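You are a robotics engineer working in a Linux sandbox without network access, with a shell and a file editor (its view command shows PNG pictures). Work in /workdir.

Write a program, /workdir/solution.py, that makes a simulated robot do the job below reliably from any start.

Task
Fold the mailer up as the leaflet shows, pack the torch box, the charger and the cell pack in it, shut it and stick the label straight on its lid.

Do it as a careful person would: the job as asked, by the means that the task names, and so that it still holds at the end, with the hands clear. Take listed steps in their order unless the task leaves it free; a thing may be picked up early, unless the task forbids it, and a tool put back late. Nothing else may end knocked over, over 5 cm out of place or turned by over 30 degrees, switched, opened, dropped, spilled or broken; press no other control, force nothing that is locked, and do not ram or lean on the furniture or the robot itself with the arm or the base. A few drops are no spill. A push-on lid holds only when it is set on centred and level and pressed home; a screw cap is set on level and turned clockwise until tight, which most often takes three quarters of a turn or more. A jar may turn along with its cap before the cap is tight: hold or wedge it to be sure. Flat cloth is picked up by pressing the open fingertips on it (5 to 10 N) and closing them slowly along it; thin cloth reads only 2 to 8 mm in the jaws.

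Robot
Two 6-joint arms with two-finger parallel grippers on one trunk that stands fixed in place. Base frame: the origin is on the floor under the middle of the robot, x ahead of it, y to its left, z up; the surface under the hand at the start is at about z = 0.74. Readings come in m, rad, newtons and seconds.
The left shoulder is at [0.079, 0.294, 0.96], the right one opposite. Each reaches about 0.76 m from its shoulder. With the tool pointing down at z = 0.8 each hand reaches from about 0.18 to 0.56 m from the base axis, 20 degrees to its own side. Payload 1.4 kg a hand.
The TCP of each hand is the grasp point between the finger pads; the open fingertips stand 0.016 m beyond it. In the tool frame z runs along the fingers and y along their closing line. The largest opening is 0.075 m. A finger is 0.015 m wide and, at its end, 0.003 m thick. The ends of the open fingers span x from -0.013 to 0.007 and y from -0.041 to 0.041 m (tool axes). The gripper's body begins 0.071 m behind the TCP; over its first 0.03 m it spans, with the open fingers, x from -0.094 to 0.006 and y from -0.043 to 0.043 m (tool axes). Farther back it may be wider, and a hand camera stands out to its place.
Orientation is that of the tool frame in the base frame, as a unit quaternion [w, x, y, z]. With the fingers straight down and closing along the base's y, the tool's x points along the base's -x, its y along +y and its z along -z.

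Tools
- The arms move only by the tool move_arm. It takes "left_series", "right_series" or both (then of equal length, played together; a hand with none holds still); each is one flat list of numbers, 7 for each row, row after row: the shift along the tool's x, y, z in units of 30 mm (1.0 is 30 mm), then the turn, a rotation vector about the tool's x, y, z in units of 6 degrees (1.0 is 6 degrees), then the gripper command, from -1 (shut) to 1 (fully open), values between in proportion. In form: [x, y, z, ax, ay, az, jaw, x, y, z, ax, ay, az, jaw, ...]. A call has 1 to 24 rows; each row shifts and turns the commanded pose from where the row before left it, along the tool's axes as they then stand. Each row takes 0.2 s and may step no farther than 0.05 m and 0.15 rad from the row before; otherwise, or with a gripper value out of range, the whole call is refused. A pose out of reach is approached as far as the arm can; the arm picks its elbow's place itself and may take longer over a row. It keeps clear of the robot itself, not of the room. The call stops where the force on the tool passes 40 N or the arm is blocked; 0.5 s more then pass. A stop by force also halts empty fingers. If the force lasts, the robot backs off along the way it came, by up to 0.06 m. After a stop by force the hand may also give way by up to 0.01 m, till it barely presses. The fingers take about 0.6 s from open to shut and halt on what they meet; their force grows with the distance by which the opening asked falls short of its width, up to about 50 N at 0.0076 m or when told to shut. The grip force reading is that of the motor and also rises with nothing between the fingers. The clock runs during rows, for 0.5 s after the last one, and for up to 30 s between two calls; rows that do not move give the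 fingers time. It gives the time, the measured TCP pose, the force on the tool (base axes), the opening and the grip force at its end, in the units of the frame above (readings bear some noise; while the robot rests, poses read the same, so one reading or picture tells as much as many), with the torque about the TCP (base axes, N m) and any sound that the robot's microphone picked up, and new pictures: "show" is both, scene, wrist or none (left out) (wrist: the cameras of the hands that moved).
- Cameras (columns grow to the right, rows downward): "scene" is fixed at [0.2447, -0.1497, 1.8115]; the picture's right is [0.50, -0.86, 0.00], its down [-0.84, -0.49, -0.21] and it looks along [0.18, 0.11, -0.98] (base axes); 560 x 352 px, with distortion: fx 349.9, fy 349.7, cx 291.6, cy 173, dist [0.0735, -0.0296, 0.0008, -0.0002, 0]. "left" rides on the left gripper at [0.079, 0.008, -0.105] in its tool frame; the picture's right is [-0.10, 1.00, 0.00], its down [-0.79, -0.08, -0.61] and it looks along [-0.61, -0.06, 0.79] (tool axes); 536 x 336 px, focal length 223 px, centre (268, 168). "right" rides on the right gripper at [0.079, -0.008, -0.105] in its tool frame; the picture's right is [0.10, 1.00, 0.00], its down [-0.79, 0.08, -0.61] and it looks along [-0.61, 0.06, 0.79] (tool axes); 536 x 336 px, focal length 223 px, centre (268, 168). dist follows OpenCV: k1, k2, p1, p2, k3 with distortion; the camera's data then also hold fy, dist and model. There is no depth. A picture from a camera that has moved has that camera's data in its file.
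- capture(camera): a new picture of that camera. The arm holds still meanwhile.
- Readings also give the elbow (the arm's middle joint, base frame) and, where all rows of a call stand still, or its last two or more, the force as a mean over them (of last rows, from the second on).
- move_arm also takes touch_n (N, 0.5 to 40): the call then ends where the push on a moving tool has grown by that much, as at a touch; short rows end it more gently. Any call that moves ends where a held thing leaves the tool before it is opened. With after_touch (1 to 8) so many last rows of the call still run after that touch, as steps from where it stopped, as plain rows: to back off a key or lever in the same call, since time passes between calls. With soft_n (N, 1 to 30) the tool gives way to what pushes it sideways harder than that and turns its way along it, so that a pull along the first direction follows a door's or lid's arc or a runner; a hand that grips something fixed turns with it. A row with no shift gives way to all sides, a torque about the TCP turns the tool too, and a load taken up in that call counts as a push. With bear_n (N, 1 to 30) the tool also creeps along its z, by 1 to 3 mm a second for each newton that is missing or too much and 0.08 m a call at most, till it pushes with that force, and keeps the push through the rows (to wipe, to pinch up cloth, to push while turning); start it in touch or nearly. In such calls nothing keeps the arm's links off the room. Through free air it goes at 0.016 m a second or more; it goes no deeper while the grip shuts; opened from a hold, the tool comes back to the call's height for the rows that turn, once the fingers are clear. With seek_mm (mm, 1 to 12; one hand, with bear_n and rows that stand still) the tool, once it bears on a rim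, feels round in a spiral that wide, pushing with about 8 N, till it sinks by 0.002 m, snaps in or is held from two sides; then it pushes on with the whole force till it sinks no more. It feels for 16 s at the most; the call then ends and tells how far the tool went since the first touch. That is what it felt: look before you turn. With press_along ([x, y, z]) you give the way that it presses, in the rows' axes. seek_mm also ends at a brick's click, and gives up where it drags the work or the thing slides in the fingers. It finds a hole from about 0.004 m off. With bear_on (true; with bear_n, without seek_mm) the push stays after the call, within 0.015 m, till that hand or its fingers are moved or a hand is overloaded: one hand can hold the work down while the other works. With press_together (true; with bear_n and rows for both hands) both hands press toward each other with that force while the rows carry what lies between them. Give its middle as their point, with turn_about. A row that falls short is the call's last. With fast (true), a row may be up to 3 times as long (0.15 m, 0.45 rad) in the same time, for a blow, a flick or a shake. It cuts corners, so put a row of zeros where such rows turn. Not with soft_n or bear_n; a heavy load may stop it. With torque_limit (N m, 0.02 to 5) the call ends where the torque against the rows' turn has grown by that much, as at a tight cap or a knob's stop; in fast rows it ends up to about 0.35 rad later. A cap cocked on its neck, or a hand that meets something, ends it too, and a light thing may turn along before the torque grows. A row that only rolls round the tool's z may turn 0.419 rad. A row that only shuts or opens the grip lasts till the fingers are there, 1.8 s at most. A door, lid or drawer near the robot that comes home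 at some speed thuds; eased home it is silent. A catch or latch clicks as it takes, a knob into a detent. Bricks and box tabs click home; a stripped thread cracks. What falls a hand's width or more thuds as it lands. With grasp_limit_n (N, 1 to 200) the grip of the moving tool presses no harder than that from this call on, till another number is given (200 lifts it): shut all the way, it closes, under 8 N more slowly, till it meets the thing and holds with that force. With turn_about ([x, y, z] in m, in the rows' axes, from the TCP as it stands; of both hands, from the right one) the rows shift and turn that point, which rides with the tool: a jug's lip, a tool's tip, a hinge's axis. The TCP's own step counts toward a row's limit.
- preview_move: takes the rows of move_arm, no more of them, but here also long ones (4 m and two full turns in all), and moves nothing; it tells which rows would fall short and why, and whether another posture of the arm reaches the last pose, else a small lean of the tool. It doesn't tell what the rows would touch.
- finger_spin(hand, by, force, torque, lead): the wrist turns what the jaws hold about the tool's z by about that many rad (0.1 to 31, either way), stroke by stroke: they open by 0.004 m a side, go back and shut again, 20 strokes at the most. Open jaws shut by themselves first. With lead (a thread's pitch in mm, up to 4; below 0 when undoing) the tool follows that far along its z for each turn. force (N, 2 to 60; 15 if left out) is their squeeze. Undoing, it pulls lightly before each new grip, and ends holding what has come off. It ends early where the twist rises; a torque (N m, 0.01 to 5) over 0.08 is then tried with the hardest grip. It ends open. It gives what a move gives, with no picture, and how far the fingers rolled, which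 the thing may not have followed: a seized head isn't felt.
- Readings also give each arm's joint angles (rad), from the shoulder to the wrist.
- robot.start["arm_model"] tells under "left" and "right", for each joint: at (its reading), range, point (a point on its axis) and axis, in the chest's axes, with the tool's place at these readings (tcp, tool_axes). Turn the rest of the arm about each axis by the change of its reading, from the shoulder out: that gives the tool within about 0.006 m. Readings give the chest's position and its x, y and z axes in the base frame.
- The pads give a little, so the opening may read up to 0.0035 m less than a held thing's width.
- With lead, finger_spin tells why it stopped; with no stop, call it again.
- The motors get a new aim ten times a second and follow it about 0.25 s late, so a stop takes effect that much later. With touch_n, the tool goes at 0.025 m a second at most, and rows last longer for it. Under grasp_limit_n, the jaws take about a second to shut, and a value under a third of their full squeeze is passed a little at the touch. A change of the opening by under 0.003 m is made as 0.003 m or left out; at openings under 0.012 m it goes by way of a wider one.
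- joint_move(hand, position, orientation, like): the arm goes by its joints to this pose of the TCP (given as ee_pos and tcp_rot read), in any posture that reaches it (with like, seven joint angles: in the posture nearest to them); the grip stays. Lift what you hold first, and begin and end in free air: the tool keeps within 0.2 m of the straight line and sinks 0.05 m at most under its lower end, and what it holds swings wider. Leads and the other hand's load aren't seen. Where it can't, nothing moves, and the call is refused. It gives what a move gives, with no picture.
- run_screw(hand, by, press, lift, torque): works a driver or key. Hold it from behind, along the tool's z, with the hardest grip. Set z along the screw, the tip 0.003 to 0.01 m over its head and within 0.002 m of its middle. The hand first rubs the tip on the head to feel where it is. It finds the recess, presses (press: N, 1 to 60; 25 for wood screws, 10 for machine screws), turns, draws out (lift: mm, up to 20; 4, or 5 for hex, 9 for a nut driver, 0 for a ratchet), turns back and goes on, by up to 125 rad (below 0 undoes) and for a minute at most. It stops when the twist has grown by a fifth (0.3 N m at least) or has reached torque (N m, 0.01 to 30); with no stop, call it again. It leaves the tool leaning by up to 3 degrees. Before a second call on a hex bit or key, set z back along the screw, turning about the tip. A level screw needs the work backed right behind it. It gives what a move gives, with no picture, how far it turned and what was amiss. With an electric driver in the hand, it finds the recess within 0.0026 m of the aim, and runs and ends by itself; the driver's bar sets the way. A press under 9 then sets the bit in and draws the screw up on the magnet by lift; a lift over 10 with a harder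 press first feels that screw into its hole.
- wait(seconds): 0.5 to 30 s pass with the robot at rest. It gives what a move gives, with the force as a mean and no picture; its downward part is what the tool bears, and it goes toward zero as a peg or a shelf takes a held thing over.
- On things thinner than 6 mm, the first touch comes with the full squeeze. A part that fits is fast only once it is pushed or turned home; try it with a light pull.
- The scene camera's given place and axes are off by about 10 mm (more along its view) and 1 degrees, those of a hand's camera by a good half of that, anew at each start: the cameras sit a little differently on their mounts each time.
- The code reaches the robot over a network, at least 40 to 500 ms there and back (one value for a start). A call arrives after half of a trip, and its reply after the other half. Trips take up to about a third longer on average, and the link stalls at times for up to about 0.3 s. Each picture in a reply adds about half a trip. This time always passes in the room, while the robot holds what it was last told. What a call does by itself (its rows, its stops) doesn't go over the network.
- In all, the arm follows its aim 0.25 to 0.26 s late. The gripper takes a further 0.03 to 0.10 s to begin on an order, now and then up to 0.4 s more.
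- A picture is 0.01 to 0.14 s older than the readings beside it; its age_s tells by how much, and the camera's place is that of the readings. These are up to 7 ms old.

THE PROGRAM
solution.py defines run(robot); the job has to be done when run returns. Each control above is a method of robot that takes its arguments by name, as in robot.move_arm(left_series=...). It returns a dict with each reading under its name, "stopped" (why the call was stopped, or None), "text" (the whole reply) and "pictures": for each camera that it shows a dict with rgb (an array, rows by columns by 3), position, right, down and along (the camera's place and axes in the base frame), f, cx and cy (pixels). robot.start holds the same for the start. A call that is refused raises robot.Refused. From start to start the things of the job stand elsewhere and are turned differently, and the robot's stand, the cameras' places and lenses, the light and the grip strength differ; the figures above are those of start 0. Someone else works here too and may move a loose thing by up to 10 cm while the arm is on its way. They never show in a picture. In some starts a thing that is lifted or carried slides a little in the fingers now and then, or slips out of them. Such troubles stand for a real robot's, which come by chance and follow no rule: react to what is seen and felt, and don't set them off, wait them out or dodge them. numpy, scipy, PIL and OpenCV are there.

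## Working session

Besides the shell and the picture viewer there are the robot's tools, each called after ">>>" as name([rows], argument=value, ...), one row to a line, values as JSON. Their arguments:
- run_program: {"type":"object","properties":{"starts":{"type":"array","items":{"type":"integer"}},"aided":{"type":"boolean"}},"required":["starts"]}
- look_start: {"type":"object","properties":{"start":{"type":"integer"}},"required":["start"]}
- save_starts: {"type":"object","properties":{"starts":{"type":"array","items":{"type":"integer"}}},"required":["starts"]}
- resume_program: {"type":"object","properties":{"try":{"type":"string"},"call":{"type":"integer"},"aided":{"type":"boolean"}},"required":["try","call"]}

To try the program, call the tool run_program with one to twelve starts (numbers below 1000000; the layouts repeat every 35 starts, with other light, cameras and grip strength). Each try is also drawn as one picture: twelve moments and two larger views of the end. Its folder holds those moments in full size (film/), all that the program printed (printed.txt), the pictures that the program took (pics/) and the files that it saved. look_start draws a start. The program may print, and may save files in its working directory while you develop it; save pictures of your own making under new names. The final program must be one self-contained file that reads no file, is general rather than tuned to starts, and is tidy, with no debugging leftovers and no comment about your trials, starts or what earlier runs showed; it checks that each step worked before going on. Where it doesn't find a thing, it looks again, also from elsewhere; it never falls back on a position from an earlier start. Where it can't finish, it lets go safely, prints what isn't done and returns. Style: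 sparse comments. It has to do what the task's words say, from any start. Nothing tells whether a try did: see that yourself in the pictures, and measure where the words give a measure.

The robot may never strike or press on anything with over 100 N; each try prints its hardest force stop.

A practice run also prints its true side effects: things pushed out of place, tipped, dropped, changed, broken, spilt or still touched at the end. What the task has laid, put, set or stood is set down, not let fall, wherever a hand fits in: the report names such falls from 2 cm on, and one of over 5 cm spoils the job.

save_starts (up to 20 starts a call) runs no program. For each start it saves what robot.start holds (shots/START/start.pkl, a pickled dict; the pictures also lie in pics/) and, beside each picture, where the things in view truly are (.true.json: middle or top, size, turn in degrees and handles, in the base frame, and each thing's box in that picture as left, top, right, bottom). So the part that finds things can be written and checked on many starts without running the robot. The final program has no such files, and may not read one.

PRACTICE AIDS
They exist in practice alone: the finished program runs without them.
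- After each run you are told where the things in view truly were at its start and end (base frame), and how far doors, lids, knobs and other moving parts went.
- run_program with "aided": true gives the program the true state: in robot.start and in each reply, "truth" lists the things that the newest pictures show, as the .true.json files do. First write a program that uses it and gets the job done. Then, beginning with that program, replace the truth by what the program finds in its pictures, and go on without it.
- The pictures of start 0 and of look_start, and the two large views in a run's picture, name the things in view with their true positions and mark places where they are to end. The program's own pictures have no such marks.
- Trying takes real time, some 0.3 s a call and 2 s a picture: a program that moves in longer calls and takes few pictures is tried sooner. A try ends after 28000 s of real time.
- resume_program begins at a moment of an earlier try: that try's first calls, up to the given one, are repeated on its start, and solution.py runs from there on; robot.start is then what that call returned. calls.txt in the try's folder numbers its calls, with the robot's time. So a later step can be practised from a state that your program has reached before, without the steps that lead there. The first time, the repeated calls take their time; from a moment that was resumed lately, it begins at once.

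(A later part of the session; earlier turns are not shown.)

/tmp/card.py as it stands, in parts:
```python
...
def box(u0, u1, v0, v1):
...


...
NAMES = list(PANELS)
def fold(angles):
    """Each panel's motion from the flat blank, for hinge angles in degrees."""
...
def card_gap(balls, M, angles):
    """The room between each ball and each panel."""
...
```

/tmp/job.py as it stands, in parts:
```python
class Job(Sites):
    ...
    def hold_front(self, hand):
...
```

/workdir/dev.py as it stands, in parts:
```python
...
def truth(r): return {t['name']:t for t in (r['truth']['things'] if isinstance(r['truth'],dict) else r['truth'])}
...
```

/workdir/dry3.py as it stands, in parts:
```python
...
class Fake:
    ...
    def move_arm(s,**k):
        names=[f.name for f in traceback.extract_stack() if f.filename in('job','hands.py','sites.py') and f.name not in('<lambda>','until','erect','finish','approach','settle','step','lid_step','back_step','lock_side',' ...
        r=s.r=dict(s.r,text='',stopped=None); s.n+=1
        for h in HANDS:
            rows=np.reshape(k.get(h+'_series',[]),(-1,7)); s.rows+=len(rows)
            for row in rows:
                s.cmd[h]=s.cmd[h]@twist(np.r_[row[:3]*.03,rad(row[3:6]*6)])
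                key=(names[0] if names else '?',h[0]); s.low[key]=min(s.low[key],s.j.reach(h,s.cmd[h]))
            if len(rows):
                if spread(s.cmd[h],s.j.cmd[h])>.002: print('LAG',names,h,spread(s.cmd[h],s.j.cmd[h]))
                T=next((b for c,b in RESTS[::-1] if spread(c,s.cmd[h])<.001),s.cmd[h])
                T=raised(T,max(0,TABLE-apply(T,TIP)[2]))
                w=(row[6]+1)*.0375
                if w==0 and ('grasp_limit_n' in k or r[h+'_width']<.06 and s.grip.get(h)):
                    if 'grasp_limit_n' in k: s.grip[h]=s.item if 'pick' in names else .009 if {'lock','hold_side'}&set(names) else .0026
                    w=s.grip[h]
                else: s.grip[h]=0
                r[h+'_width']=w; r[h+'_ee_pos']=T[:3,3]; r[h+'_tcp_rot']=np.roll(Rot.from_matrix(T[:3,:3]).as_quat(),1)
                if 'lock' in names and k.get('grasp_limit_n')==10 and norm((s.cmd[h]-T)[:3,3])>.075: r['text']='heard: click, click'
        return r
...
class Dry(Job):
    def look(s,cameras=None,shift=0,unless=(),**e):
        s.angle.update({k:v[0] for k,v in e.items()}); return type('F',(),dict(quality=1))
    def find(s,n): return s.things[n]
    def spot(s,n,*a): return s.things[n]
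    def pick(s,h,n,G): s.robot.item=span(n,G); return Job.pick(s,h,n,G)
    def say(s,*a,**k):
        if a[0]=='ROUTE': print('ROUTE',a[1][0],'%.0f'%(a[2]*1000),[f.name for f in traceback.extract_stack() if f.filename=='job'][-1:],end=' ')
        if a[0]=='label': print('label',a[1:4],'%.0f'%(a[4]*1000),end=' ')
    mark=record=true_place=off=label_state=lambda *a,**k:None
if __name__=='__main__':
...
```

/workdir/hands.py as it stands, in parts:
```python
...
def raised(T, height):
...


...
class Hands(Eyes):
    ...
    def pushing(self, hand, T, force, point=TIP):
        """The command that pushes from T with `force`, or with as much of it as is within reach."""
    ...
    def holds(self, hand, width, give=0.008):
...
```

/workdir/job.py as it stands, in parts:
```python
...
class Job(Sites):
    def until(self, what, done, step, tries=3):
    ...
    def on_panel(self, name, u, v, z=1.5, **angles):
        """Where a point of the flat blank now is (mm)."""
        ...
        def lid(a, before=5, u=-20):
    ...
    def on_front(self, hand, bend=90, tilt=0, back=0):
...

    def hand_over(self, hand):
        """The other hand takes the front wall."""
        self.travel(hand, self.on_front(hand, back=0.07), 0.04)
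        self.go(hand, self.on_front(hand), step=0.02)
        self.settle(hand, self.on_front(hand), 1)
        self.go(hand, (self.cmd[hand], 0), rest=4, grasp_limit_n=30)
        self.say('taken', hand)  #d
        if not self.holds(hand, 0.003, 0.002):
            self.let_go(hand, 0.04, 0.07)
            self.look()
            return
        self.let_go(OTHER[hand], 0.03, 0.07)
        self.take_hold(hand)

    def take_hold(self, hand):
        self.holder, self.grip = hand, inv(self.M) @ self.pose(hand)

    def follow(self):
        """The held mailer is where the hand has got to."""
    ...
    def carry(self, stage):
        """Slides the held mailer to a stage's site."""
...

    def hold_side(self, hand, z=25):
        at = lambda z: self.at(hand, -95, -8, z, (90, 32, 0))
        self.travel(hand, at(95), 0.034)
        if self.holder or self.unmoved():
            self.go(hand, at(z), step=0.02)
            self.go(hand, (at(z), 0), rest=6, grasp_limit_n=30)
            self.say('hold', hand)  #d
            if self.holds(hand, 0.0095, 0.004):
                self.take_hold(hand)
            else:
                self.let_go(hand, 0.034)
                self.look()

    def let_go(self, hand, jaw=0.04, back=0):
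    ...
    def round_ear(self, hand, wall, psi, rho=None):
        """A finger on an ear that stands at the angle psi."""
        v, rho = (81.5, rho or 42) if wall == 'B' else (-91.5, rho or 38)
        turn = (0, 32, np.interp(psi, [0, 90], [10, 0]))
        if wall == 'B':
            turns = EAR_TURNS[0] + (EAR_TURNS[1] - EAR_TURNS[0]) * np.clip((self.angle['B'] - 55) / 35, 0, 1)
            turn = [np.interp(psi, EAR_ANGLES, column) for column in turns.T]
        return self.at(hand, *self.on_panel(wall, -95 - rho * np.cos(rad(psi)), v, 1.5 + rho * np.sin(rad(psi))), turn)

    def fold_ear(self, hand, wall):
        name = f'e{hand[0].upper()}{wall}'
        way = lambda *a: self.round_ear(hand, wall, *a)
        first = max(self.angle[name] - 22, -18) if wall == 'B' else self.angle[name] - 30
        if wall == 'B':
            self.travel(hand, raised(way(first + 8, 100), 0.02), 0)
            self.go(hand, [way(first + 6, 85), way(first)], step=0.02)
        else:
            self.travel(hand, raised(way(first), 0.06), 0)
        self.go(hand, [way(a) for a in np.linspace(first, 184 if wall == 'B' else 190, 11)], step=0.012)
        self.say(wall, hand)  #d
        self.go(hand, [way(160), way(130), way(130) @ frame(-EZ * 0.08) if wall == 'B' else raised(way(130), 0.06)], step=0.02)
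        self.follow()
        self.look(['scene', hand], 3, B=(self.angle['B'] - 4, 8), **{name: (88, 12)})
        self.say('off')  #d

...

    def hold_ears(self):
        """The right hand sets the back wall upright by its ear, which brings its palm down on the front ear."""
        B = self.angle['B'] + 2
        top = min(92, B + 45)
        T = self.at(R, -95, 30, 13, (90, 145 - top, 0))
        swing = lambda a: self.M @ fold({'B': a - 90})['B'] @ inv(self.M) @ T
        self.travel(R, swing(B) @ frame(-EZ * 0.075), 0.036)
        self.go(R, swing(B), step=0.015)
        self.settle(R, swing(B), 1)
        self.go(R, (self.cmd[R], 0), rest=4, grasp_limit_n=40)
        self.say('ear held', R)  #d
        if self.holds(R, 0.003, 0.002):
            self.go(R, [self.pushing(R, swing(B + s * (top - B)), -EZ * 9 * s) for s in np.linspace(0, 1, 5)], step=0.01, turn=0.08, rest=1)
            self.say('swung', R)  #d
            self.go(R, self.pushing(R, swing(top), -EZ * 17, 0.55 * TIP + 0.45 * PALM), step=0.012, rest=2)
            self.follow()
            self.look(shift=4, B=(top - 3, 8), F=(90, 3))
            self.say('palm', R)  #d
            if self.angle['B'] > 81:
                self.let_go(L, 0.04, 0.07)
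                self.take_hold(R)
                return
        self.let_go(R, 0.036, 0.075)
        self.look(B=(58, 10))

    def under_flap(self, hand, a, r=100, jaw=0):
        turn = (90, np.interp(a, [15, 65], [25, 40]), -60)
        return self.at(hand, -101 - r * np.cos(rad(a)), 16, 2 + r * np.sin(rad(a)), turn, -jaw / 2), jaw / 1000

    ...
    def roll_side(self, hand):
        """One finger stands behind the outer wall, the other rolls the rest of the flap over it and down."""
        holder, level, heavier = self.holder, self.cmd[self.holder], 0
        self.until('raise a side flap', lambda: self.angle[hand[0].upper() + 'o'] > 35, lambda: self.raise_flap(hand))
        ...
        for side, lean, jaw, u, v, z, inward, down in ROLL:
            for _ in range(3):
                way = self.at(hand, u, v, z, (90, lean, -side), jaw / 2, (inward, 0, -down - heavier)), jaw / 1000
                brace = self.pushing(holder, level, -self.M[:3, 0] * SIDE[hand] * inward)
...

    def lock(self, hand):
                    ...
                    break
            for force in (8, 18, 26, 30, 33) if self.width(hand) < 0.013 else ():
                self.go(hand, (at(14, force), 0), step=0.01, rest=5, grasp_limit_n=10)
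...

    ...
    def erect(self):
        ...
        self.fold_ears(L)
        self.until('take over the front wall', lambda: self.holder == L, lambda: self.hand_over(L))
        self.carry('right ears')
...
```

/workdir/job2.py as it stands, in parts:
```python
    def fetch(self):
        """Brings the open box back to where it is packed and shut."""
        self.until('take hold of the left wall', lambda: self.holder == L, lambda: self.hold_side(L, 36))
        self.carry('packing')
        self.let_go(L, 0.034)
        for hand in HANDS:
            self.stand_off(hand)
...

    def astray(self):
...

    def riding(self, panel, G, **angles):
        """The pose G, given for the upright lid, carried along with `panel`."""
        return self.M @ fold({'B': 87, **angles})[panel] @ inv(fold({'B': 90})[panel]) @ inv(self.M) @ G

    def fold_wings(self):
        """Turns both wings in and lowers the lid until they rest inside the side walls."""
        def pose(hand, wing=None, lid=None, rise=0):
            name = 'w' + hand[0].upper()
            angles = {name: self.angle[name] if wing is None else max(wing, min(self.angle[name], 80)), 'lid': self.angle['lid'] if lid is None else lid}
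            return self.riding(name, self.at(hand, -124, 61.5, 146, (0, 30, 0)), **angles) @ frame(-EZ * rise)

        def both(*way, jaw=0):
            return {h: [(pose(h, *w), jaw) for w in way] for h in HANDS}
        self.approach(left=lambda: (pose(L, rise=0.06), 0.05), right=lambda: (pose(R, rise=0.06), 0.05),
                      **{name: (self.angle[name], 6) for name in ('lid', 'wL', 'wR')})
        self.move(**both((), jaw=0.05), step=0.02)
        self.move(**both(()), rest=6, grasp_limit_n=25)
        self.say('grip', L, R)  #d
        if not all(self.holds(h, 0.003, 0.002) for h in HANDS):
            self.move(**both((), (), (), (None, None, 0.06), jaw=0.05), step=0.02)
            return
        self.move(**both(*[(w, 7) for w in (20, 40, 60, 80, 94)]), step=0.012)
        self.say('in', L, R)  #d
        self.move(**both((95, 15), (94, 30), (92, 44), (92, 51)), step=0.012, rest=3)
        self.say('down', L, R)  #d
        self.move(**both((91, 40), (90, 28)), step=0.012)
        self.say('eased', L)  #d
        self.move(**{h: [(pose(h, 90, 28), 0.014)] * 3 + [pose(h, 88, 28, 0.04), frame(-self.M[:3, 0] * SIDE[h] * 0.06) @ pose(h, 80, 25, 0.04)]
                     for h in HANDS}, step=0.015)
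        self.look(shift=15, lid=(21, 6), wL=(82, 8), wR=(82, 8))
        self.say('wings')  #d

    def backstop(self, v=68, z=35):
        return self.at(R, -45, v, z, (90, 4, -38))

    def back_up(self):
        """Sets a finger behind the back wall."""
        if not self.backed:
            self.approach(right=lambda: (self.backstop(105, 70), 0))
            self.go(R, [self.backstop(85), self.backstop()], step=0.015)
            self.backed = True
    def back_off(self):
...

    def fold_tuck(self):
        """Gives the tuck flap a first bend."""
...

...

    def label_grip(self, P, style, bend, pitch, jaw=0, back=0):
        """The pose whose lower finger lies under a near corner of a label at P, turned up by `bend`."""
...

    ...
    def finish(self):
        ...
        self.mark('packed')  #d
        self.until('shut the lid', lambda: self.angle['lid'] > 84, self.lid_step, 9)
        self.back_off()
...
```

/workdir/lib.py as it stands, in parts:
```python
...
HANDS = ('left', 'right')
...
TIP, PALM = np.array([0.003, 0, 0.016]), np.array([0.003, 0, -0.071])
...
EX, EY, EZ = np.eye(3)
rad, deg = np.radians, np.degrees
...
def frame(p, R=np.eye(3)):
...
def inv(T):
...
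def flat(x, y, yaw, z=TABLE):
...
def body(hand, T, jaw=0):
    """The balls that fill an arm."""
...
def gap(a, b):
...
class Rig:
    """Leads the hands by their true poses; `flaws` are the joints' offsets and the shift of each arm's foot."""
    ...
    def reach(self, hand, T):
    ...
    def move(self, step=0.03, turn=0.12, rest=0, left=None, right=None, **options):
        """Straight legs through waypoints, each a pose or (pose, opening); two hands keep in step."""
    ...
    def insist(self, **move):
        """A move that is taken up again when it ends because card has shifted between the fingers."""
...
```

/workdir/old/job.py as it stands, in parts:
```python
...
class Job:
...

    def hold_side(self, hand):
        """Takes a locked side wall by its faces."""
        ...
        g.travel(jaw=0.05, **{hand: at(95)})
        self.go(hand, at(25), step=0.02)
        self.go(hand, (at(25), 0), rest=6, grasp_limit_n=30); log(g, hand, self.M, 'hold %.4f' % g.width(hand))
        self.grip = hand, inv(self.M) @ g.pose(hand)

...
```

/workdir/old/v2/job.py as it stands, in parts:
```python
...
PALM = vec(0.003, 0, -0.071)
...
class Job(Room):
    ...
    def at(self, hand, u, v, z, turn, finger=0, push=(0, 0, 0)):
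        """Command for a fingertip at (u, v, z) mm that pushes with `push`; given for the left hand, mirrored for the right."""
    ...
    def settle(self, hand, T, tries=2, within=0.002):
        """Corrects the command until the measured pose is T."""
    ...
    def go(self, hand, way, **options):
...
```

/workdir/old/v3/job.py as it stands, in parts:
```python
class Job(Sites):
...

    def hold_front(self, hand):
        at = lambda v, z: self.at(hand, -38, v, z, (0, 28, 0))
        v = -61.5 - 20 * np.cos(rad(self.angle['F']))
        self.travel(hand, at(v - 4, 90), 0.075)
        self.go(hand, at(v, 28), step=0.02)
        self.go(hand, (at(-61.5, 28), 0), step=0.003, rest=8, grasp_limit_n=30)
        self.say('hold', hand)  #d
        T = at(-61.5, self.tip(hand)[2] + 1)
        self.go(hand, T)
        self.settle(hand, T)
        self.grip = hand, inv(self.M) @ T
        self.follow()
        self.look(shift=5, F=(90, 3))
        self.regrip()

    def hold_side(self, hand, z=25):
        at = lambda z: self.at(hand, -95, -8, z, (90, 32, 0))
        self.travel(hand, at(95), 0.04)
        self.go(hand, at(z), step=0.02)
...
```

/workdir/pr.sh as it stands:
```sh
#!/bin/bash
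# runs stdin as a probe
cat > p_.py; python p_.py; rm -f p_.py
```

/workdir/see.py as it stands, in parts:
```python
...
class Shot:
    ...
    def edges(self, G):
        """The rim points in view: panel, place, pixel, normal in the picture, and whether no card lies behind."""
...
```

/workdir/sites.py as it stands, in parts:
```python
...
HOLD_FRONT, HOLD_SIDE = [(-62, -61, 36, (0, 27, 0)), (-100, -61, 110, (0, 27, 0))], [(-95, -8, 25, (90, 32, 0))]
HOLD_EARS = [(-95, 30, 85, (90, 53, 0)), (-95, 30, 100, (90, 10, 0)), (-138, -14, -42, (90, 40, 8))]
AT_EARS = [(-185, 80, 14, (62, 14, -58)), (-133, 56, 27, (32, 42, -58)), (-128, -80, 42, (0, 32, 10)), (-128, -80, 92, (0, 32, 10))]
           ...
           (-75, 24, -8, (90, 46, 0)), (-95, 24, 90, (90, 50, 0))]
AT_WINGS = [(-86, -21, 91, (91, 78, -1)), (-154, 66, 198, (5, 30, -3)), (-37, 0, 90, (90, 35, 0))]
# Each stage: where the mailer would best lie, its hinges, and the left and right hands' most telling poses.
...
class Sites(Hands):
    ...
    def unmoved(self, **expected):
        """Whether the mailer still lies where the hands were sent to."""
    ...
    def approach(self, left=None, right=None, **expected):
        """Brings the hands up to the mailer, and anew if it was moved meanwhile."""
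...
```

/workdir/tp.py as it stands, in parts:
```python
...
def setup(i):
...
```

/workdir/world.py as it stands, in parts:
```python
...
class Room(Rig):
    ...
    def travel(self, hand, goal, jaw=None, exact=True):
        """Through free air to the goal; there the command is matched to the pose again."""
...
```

```bash
cd /workdir && mkdir -p old/v6 && cp *.py old/v6/
python - <<'E'
s=open('job2.py').read()
a=s.index("    def riding(self"); b=s.index("    def backstop(")
s=s[:a]+'''    def riding(self, panel, G, **angles):
        """The pose G, given for the upright lid, carried along with `panel`."""
        return self.M @ fold({**self.angle, **angles})[panel] @ inv(fold({'B': 90})[panel]) @ inv(self.M) @ G

    def bend_wings(self):
        """Gives both wings a first bend, by their top edges."""
        def pose(hand, wing=0, rise=0):
            name = 'w' + hand[0].upper()
            return self.riding(name, self.at(hand, -124, 61.5, 146, (0, 30, 0)), **{name: max(wing, self.angle[name])}) @ frame(-EZ * rise)

        def both(*way, jaw=0):
            return {h: [(pose(h, *w), jaw) for w in way] for h in HANDS}
        self.approach(left=lambda: (pose(L, 0, 0.06), 0.05), right=lambda: (pose(R, 0, 0.06), 0.05),
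                      **{name: (self.angle[name], 6) for name in ('lid', 'wL', 'wR')})
        self.move(**both((), jaw=0.05), step=0.02)
        self.move(**both(()), rest=6, grasp_limit_n=25)
        self.say('grip', L, R)  #d
        if not all(self.holds(h, 0.003, 0.002) for h in HANDS):
            self.move(**both((), (), (), (0, 0.06), jaw=0.05), step=0.02)
            return
        self.move(**both(*[(w,) for w in (30, 50, 70, 85, 102, 80, 55)]), step=0.012)
        self.say('bent', L, R)  #d
        self.move(**both((55,), (54,), (53,), (52, 0.06), jaw=0.025), step=0.02)
        self.look(shift=10, lid=(2, 6), wL=(50, 10), wR=(50, 10))
        self.say('wings')  #d

    def pinch_wings(self):
        """Sweeps both wings in from the sides and pinches them against the lid, so that they stay square to it."""
        def pose(hand, wing, r, behind, force=0, jaw=None):
            jaw = r * np.sin(rad(wing)) + behind + 3 if jaw is None else jaw
            p = self.on_panel('lid', -87 - r * np.cos(rad(wing)), 192, -behind)
            return self.at(hand, *p, (0, 78, self.angle['B'] + self.angle['lid'] - 90), max(jaw, 6) / 2, (force, 0, 0)), jaw / 1000

        def both(*way):
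            return {h: [pose(h, *w) for w in way] for h in HANDS}
        self.approach(left=lambda: pose(L, 12, 75, 10), right=lambda: pose(R, 12, 75, 10), lid=(self.angle['lid'], 5))
        for way in ([(25, 38, 10), (50, 36, 10, 1), (70, 38, 9, 4)], [(90, 42, 8, 6), (115, 44, 5, 6)], [(135, 44, 2, 4)]):
            self.insist(**both(*way), step=0.008)
            self.say(way[-1][0], L, R)  #d
        self.insist(**both((150, 40, 0, 2), (165, 37, 0, 1), (175, 36, 0, 0, 0)), step=0.002, rest=4, grasp_limit_n=30)
        self.say('pinched', L, R)  #d
        self.insist(**both((160, 38, 2), (135, 44, 6), (100, 42, 9), (70, 45, 10), (35, 80, 12)), step=0.008)
        self.look(shift=10, lid=(self.angle['lid'], 6), wL=(88, 8), wR=(88, 8))
        self.say('wings')  #d

'''+s[b:]
a=s.index("    def fold_tuck("); b=s.index("    def label_grip(")
s=s[:a]+'''    def bend_tuck(self):
        """Gives the tuck flap a first bend."""
        def grasp(tuck=0, rise=0):
            return self.riding('tuck', self.at(L, 35, 61.5, 214, (0, 18, 0)), tuck=max(tuck, self.angle['tuck'])) @ frame(-EZ * rise)
        self.back_up()
        self.travel(L, grasp(0, 0.07), 0.06)
        self.go(L, grasp(), step=0.02)
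        self.go(L, (grasp(), 0), rest=6, grasp_limit_n=25)
        self.say('grip', L)  #d
        turns = [grasp(a) for a in (20, 40, 55, 70, 78, 86) if self.reach(L, grasp(a)) > 0.004]
        self.go(L, turns + [grasp(55), grasp(40)], step=0.012)
        self.say('turned', len(turns), L)  #d
        self.go(L, [(grasp(40), 0.03)] * 2 + [grasp(38, 0.055)], step=0.02)
        self.look(lid=(self.angle['lid'] + 2, 6), tuck=(36, 10))
        self.say('tuck')  #d

    def astride(self, lid, depth, jaw, behind=0, tilt=0, force=0, along=0):
        """The left hand over the lid's edge; its rear finger lies `depth` mm down the lid."""
        p = self.on_panel('lid', 5, 244 - depth, -behind, B=90, lid=lid)
        return self.at(L, *p, (0, 57, lid - tilt), max(jaw, 6) / 2, (0, along * 0.3, -force - along)), jaw / 1000

    def vee(self, lid, force):
        return self.astride(lid, 46, 42, 0, 23, force)

    def take_lid(self, lid):
        """The front finger folds the tuck flap over, until flap and lid lie between the fingers."""
        def crease(lid, tuck, force, behind, r=40, tilt=22):
            jaw = (r * np.sin(rad(tuck)) + behind + 3) / np.cos(rad(tilt))
            return self.astride(lid, jaw * np.sin(rad(tilt)) - r * np.cos(rad(tuck)), jaw, behind, tilt, along=force)
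        self.back_up()
        tuck = self.angle['tuck']
        first, jaw = crease(self.angle['B'] + self.angle['lid'] - 90, max(tuck - 25, 5), 0, 18)
        self.travel(L, raised(first, 0.06), jaw)
        self.go(L, [first, crease(lid - 4, tuck - 4, 0, 15)], step=0.015)
        for way in ([(45, 2.5, 13), (60, 4, 12)], [(75, 4.5, 10), (90, 4.5, 8)], [(105, 4.5, 6, 42), (118, 4, 4, 44)]):
            if way[-1][0] > tuck + 5:
                self.go(L, [crease(lid, *a) for a in way if a[0] > tuck + 5], step=0.006)
                self.say(way[-1][0], L)  #d
        self.insist(left=self.vee(lid, 2), step=0.003, rest=2)
        self.say('vee', L)  #d

    def leave_vee(self, lid):
        self.insist(left=[self.vee(lid, 0), self.astride(lid - 6, 30, 70, 10, 22), self.astride(lid - 10, -70, 70, 15, 22)], step=0.015)
        self.look(shift=10, lid=(lid - 12, 8), tuck=(68, 15), **{w: (self.angle[w], 6) for w in ('wL', 'wR')})
        self.say('left')  #d

    def crease_tuck(self):
        """Creases the tuck flap while the half-folded wings prop the lid on the side walls."""
        self.take_lid(25)
        self.leave_vee(25)

    def shut_lid(self):
        """Holds lid and tuck flap between the fingers, and brings them down into the box."""
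        self.take_lid(14)
        self.look(lid=(14, 6), tuck=(130, 15))
        if self.angle['tuck'] < 110:
            return self.leave_vee(14)
        for way in ([(20, 3), (28, 4), (40, 4)], [(54, 4), (68, 5)]):
            self.insist(left=[self.vee(*a) for a in way], step=0.01)
            self.say('lowered', way[-1][0], L)  #d
        for jaw, tilt in ((49, 38), (53, 50), (60, 60), (72, 66)):
            self.insist(left=self.astride(71, 48, jaw, 0, tilt, 6), step=0.006)
        self.say('tilted', L)  #d
        self.press_lid()

    def press_lid(self, force=16):
        self.go(L, [self.astride(90, 48, 72, 0, 85, f) for f in (6, force)], step=0.008, rest=3)
        self.say('pressed', L)  #d
        self.go(L, [self.astride(90, 48, 72, 10, 85), self.astride(90, 48, 72, 70, 85)], step=0.015)
        self.look(lid=(88, 8), tuck=(92, 3), wL=(90, 2), wR=(90, 2))
        self.say('shut')  #d

    def lid_step(self):
        wings, tuck = min(self.angle['wL'], self.angle['wR']), self.angle['tuck']
        if self.angle['lid'] > 60:
            self.travel(L, *self.astride(self.angle['lid'], 48, 72, 30, self.angle['lid'] - 5))
            self.press_lid(22)
        elif self.astray():
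            self.back_off()
            self.fetch()
        elif wings < 35 and tuck < 20:
            self.bend_wings()
        elif tuck < 22:
            self.bend_tuck()
        elif tuck < 56:
            self.crease_tuck()
        elif wings < 80:
            self.back_off()
            self.pinch_wings()
        else:
            self.shut_lid()

'''+s[b:]
s=s.replace("""        self.until('take hold of the left wall', lambda: self.holder == L, lambda: self.hold_side(L, 36))
        self.carry('packing')
        self.let_go(L, 0.034)
""","""        self.until('take hold of the box', lambda: self.holder == L, lambda: self.hold_front(L))
        self.carry('packing')
        self.let_go(L, 0.034)
""").replace("self.lid_step, 9)","self.lid_step, 12)")
open('job2.py','w').write(s)

s=open('job.py').read()
a=s.index("    def hand_over("); b=s.index("    def take_hold(")
s=s[:a]+'''    def hold_front(self, hand):
        """Takes the upright front wall, over from the other hand if that holds it."""
        self.travel(hand, self.on_front(hand, back=0.07), 0.04)
        if not (self.holder or self.unmoved()):
            return
        self.go(hand, self.on_front(hand), step=0.02)
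        self.settle(hand, self.on_front(hand), 1)
        self.go(hand, (self.cmd[hand], 0), rest=4, grasp_limit_n=30)
        self.say('taken', hand)  #d
        if not self.holds(hand, 0.003, 0.002):
            self.let_go(hand, 0.04, 0.07)
            self.look()
            return
        if self.holder:
            self.let_go(self.holder, 0.03, 0.07)
        self.take_hold(hand)

'''+s[b:]
s=s.replace("self.hand_over(L)","self.hold_front(L)")
s=s.replace("""    def hold_side(self, hand, z=25):""","""    def hold_side(self, hand):""").replace("""            self.go(hand, at(z), step=0.02)
            self.go(hand, (at(z), 0), rest=6, grasp_limit_n=30)""","""            self.go(hand, at(25), step=0.02)
            self.go(hand, (at(25), 0), rest=6, grasp_limit_n=30)""")
s=s.replace("""        return self.at(hand, *self.on_panel(wall, -95 - rho * np.cos(rad(psi)), v, 1.5 + rho * np.sin(rad(psi))), turn)
""","""        u, v, z = self.on_panel(wall, -95 - rho * np.cos(rad(psi)), v, 1.5 + rho * np.sin(rad(psi)))
        return self.at(hand, u, v + max(0, 10 - z), max(z, 10), turn)
""")
s=s.replace("""            self.go(hand, [way(first + 6, 85), way(first)], step=0.02)
        else:
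            self.travel(hand, raised(way(first), 0.06), 0)
""","""            self.go(hand, [way(first + 6, 85), way(first)], step=0.01)
            self.say('behind', hand)  #d
        else:
            self.travel(hand, raised(way(first), 0.06), 0)
        if self.stopped:
            self.follow()
            self.look(shift=10)
            return
""")
a=s.index("    def hold_ears("); b=s.index("    def under_flap(")
s=s[:a]+'''    def hold_ears(self):
        """The right hand sets the back wall upright by its ear, which brings its palm down on the front ear."""
        over, ff, grip = self.variant  #d
        self.until('fold in an ear', lambda: self.angle['eRF'] > 82, lambda: self.fold_ear(R, 'F'))
        B = self.angle['B']
        swing = lambda a: self.M @ fold({'B': a - 90 - over})['B'] @ inv(self.M) @ self.at(R, -95, 30, 12, (90, 53, 0))
        self.travel(R, swing(B) @ frame(-EZ * 0.07), 0.036)
        self.go(R, swing(B), step=0.015)
        self.settle(R, swing(B), 1)
        self.go(R, (self.cmd[R], 0), rest=4, grasp_limit_n=grip)
        self.say('ear held', self.variant, R, self.hinge_z())  #d
        if self.holds(R, 0.003, 0.002):
            for s in (0.25, 0.5, 0.75, 1):
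                self.go(R, self.pushing(R, swing(B + s * (90 + over - B)), -EZ * ff * s), step=0.01, turn=0.08)
                self.say('swung', R, self.hinge_z())  #d
            self.go(R, self.pushing(R, swing(90 + over), -EZ * 14, 0.55 * TIP + 0.45 * PALM), step=0.012, rest=2)
            self.follow()
            self.look(shift=4, B=(88, 8), F=(90, 3))
            self.say('palm', R, self.hinge_z())  #d
            if self.angle['B'] > 82:
                self.let_go(L, 0.04, 0.07)
                self.take_hold(R)
                return
        self.let_go(R, 0.036, 0.075)
        self.look(B=(58, 10), eRF=(86, 8))

'''+s[b:]
s=s.replace("""        for _ in range(3):
            for squeeze in (20, 25, 25, 35, 35, 48, 48):""","""        for _ in range(5):
            for squeeze in (25, 35, 48, 48, 48):""").replace("for force in (8, 18, 26, 30, 33) if","for force in (8, 16, 22, 27) if")
open('job.py','w').write(s)

s=open('sites.py').read()
s=s.replace("HOLD_EARS = [(-95, 30, 85, (90, 53, 0)), (-95, 30, 100, (90, 10, 0)), (-138, -14, -42, (90, 40, 8))]","HOLD_EARS = [(-95, 30, 85, (90, 53, 0)), (-95, 50, 100, (90, 0, 0)), (-130, -6, -32, (90, 42, 7))]")
s=s.replace("AT_WINGS = [(-86, -21, 91, (91, 78, -1)), (-154, 66, 198, (5, 30, -3)), (-37, 0, 90, (90, 35, 0))]","AT_WINGS = [(-80, 20, 146, (102, 30, 0)), (-154, 66, 198, (5, 30, -3)), (-37, 0, 90, (90, 35, 0)), (-160, 45, 130, (0, 78, 8)), (-55, 35, 130, (0, 78, 8))]")
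open('sites.py','w').write(s)
s=open('devh.py').read()
s+='''def hinge_z(j):
    t = j.robot.truth.get('mailer back wall'); m = j.robot.truth.get('mailer')
    P = inv(j.M) @ j.pose('right')
    return 'lean %.0f' % deg(np.arctan2(P[1, 2], -P[2, 2])) + (' floorz %.0f' % (m['foot_top_z'][1] * 1000 - 743) if m else '')
Rig.hinge_z = hinge_z
Rig.variant = (6, 3, 40)
'''
open('devh.py','w').write(s)
s=open('dry3.py').read()
s=s.replace("mark=record=","variant=(6,3,40)\n    hinge_z=mark=record=")
open('dry3.py','w').write(s)
E
(python dry3.py 1 9 17 > /tmp/a.txt 2>&1 & python dry3.py 4 7 8 > /tmp/b.txt 2>&1; wait; cat /tmp/a.txt /tmp/b.txt | cut -c1-600)
```

```text
1 label ((-1, 0), 45, 88) 24 {'bend_tuck.l': -45} calls 269 rows 2530 cpu 24
9 label ((-1, -10), 35, 80) 16 ROUTE r 2 ['lay_label'] {'bend_tuck.l': -45, 'take_label.r': 2} calls 269 rows 2583 cpu 30
17 label ((-1, -10), 35, 88) 25 {'bend_tuck.l': -45} calls 259 rows 2479 cpu 24
4 label ((-1, -10), 35, 88) 11 ROUTE r 7 ['lay_label'] {'pack.l': 2, 'bend_tuck.l': -45} calls 297 rows 2939 cpu 31
7 ROUTE l 7 ['bend_tuck'] label ((-1, 10), 35, 72) 25 {'bend_tuck.l': -64, 'crease_tuck.l': -3} calls 243 rows 2325 cpu 24
8 ROUTE l 7 ['bend_tuck'] label ((1, -10), 65, 88) 11 {'pack.r': -1, 'bend_tuck.l': -64, 'crease_tuck.l': -3} calls 266 rows 2474 cpu 23
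```

```bash
cd /workdir && cat > dk.py <<'E'
exec(open('dry3.py').read().split("if __name__=='__main__'")[0])
k=setup(1); j=Dry(Fake(k.robot.start)); j.robot.j=j
BOX={**{n:0 for n in NAMES},'F':90,'B':90,**{s+p:90 for s in 'LR' for p in 'oti'},**{e:90 for e in('eLB','eLF','eRB','eRF')}}
def clear(h,T,jaw,angles,skip=(),first=0):
    g=card_gap(body(h,T,jaw)[first:],j.M,{**j.angle,**angles}).min(0)
    g=[(round(v*1000),n) for v,n in zip(g,NAMES) if n not in skip]
    return min(g)
E
./pr.sh <<'E'
exec(open('dk.py').read())
j.angle={**BOX,'wL':50,'wR':50,'lid':2}
for site in ((.42,.02,-90),(.40,.08,-85)):
  j.M=flat(site[0],site[1],rad(site[2])); print(site)
  for lean in (30,40,50,60):
    for u in (-45,-10,25):
      G=lambda t,r=0: j.riding('tuck',j.at(L,u,61.5,214,(0,lean,0)),tuck=t)@frame(-EZ*r)
      print(lean,u,[round(j.reach(L,G(*a))*1000) for a in ((0,.07),(0,),(70,),(78,),(86,),(94,),(38,.055))],min(clear(L,G(t),.003,{'tuck':t},['tuck']) for t in (0,40,70,86)),clear(L,G(0),.06,{'tuck':0},first=26),'R %.0f'%(1000*min(gap(body(L,G(t)),body(R,j.backstop())) for t in (0,40,80))))
E
```

```text
(0.42, 0.02, -90)
30 -45 [1, 45, 93, 50, -17, -76, 137] (28, 'lid') (52, 'tuck') R 122
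30 -10 [-6, 32, 113, 61, -1, -57, 137] (28, 'lid') (49, 'tuck') R 95
30 25 [-26, 16, 126, 74, 14, -39, 137] (28, 'lid') (37, 'tuck') R 69
40 -45 [37, 68, 83, 38, -25, -80, 142] (27, 'lid') (50, 'tuck') R 124
40 -10 [37, 59, 100, 47, -11, -63, 142] (27, 'lid') (40, 'tuck') R 97
40 25 [29, 46, 114, 58, 4, -45, 142] (27, 'lid') (25, 'tuck') R 75
50 -45 [62, 91, 81, 31, -27, -77, 150] (27, 'lid') (48, 'tuck') R 126
50 -10 [66, 86, 92, 38, -15, -62, 150] (25, 'wL') (32, 'tuck') R 99
50 25 [63, 77, 97, 47, -2, -46, 150] (20, 'wL') (14, 'tuck') R 75
60 -45 [80, 109, 80, 28, -22, -66, 123] (26, 'lid') (47, 'tuck') R 128
60 -10 [93, 113, 80, 33, -13, -54, 141] (17, 'wL') (25, 'tuck') R 100
60 25 [96, 108, 84, 40, -2, -40, 159] (11, 'wL') (8, 'tuck') R 75
(0.4, 0.08, -85)
30 -45 [29, 85, 52, 29, -53, -122, 110] (28, 'lid') (52, 'tuck') R 122
30 -10 [34, 82, 72, 41, -34, -98, 113] (28, 'lid') (49, 'tuck') R 95
30 25 [35, 68, 93, 53, -15, -76, 116] (28, 'lid') (37, 'tuck') R 70
40 -45 [48, 107, 43, 16, -64, -129, 113] (27, 'lid') (50, 'tuck') R 124
40 -10 [61, 108, 59, 25, -46, -106, 116] (27, 'lid') (40, 'tuck') R 97
40 25 [72, 97, 78, 36, -28, -84, 119] (27, 'lid') (25, 'tuck') R 75
50 -45 [61, 129, 41, 7, -65, -125, 119] (27, 'lid') (48, 'tuck') R 126
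50 -10 [84, 133, 54, 14, -51, -106, 122] (25, 'wL') (32, 'tuck') R 99
50 25 [103, 127, 70, 23, -35, -86, 125] (20, 'wL') (14, 'tuck') R 75
60 -45 [66, 105, 47, 5, -57, -111, 109] (26, 'lid') (47, 'tuck') R 128
60 -10 [101, 112, 57, 8, -48, -96, 127] (17, 'wL') (25, 'tuck') R 100
60 25 [106, 120, 67, 15, -35, -79, 128] (11, 'wL') (8, 'tuck') R 75
```

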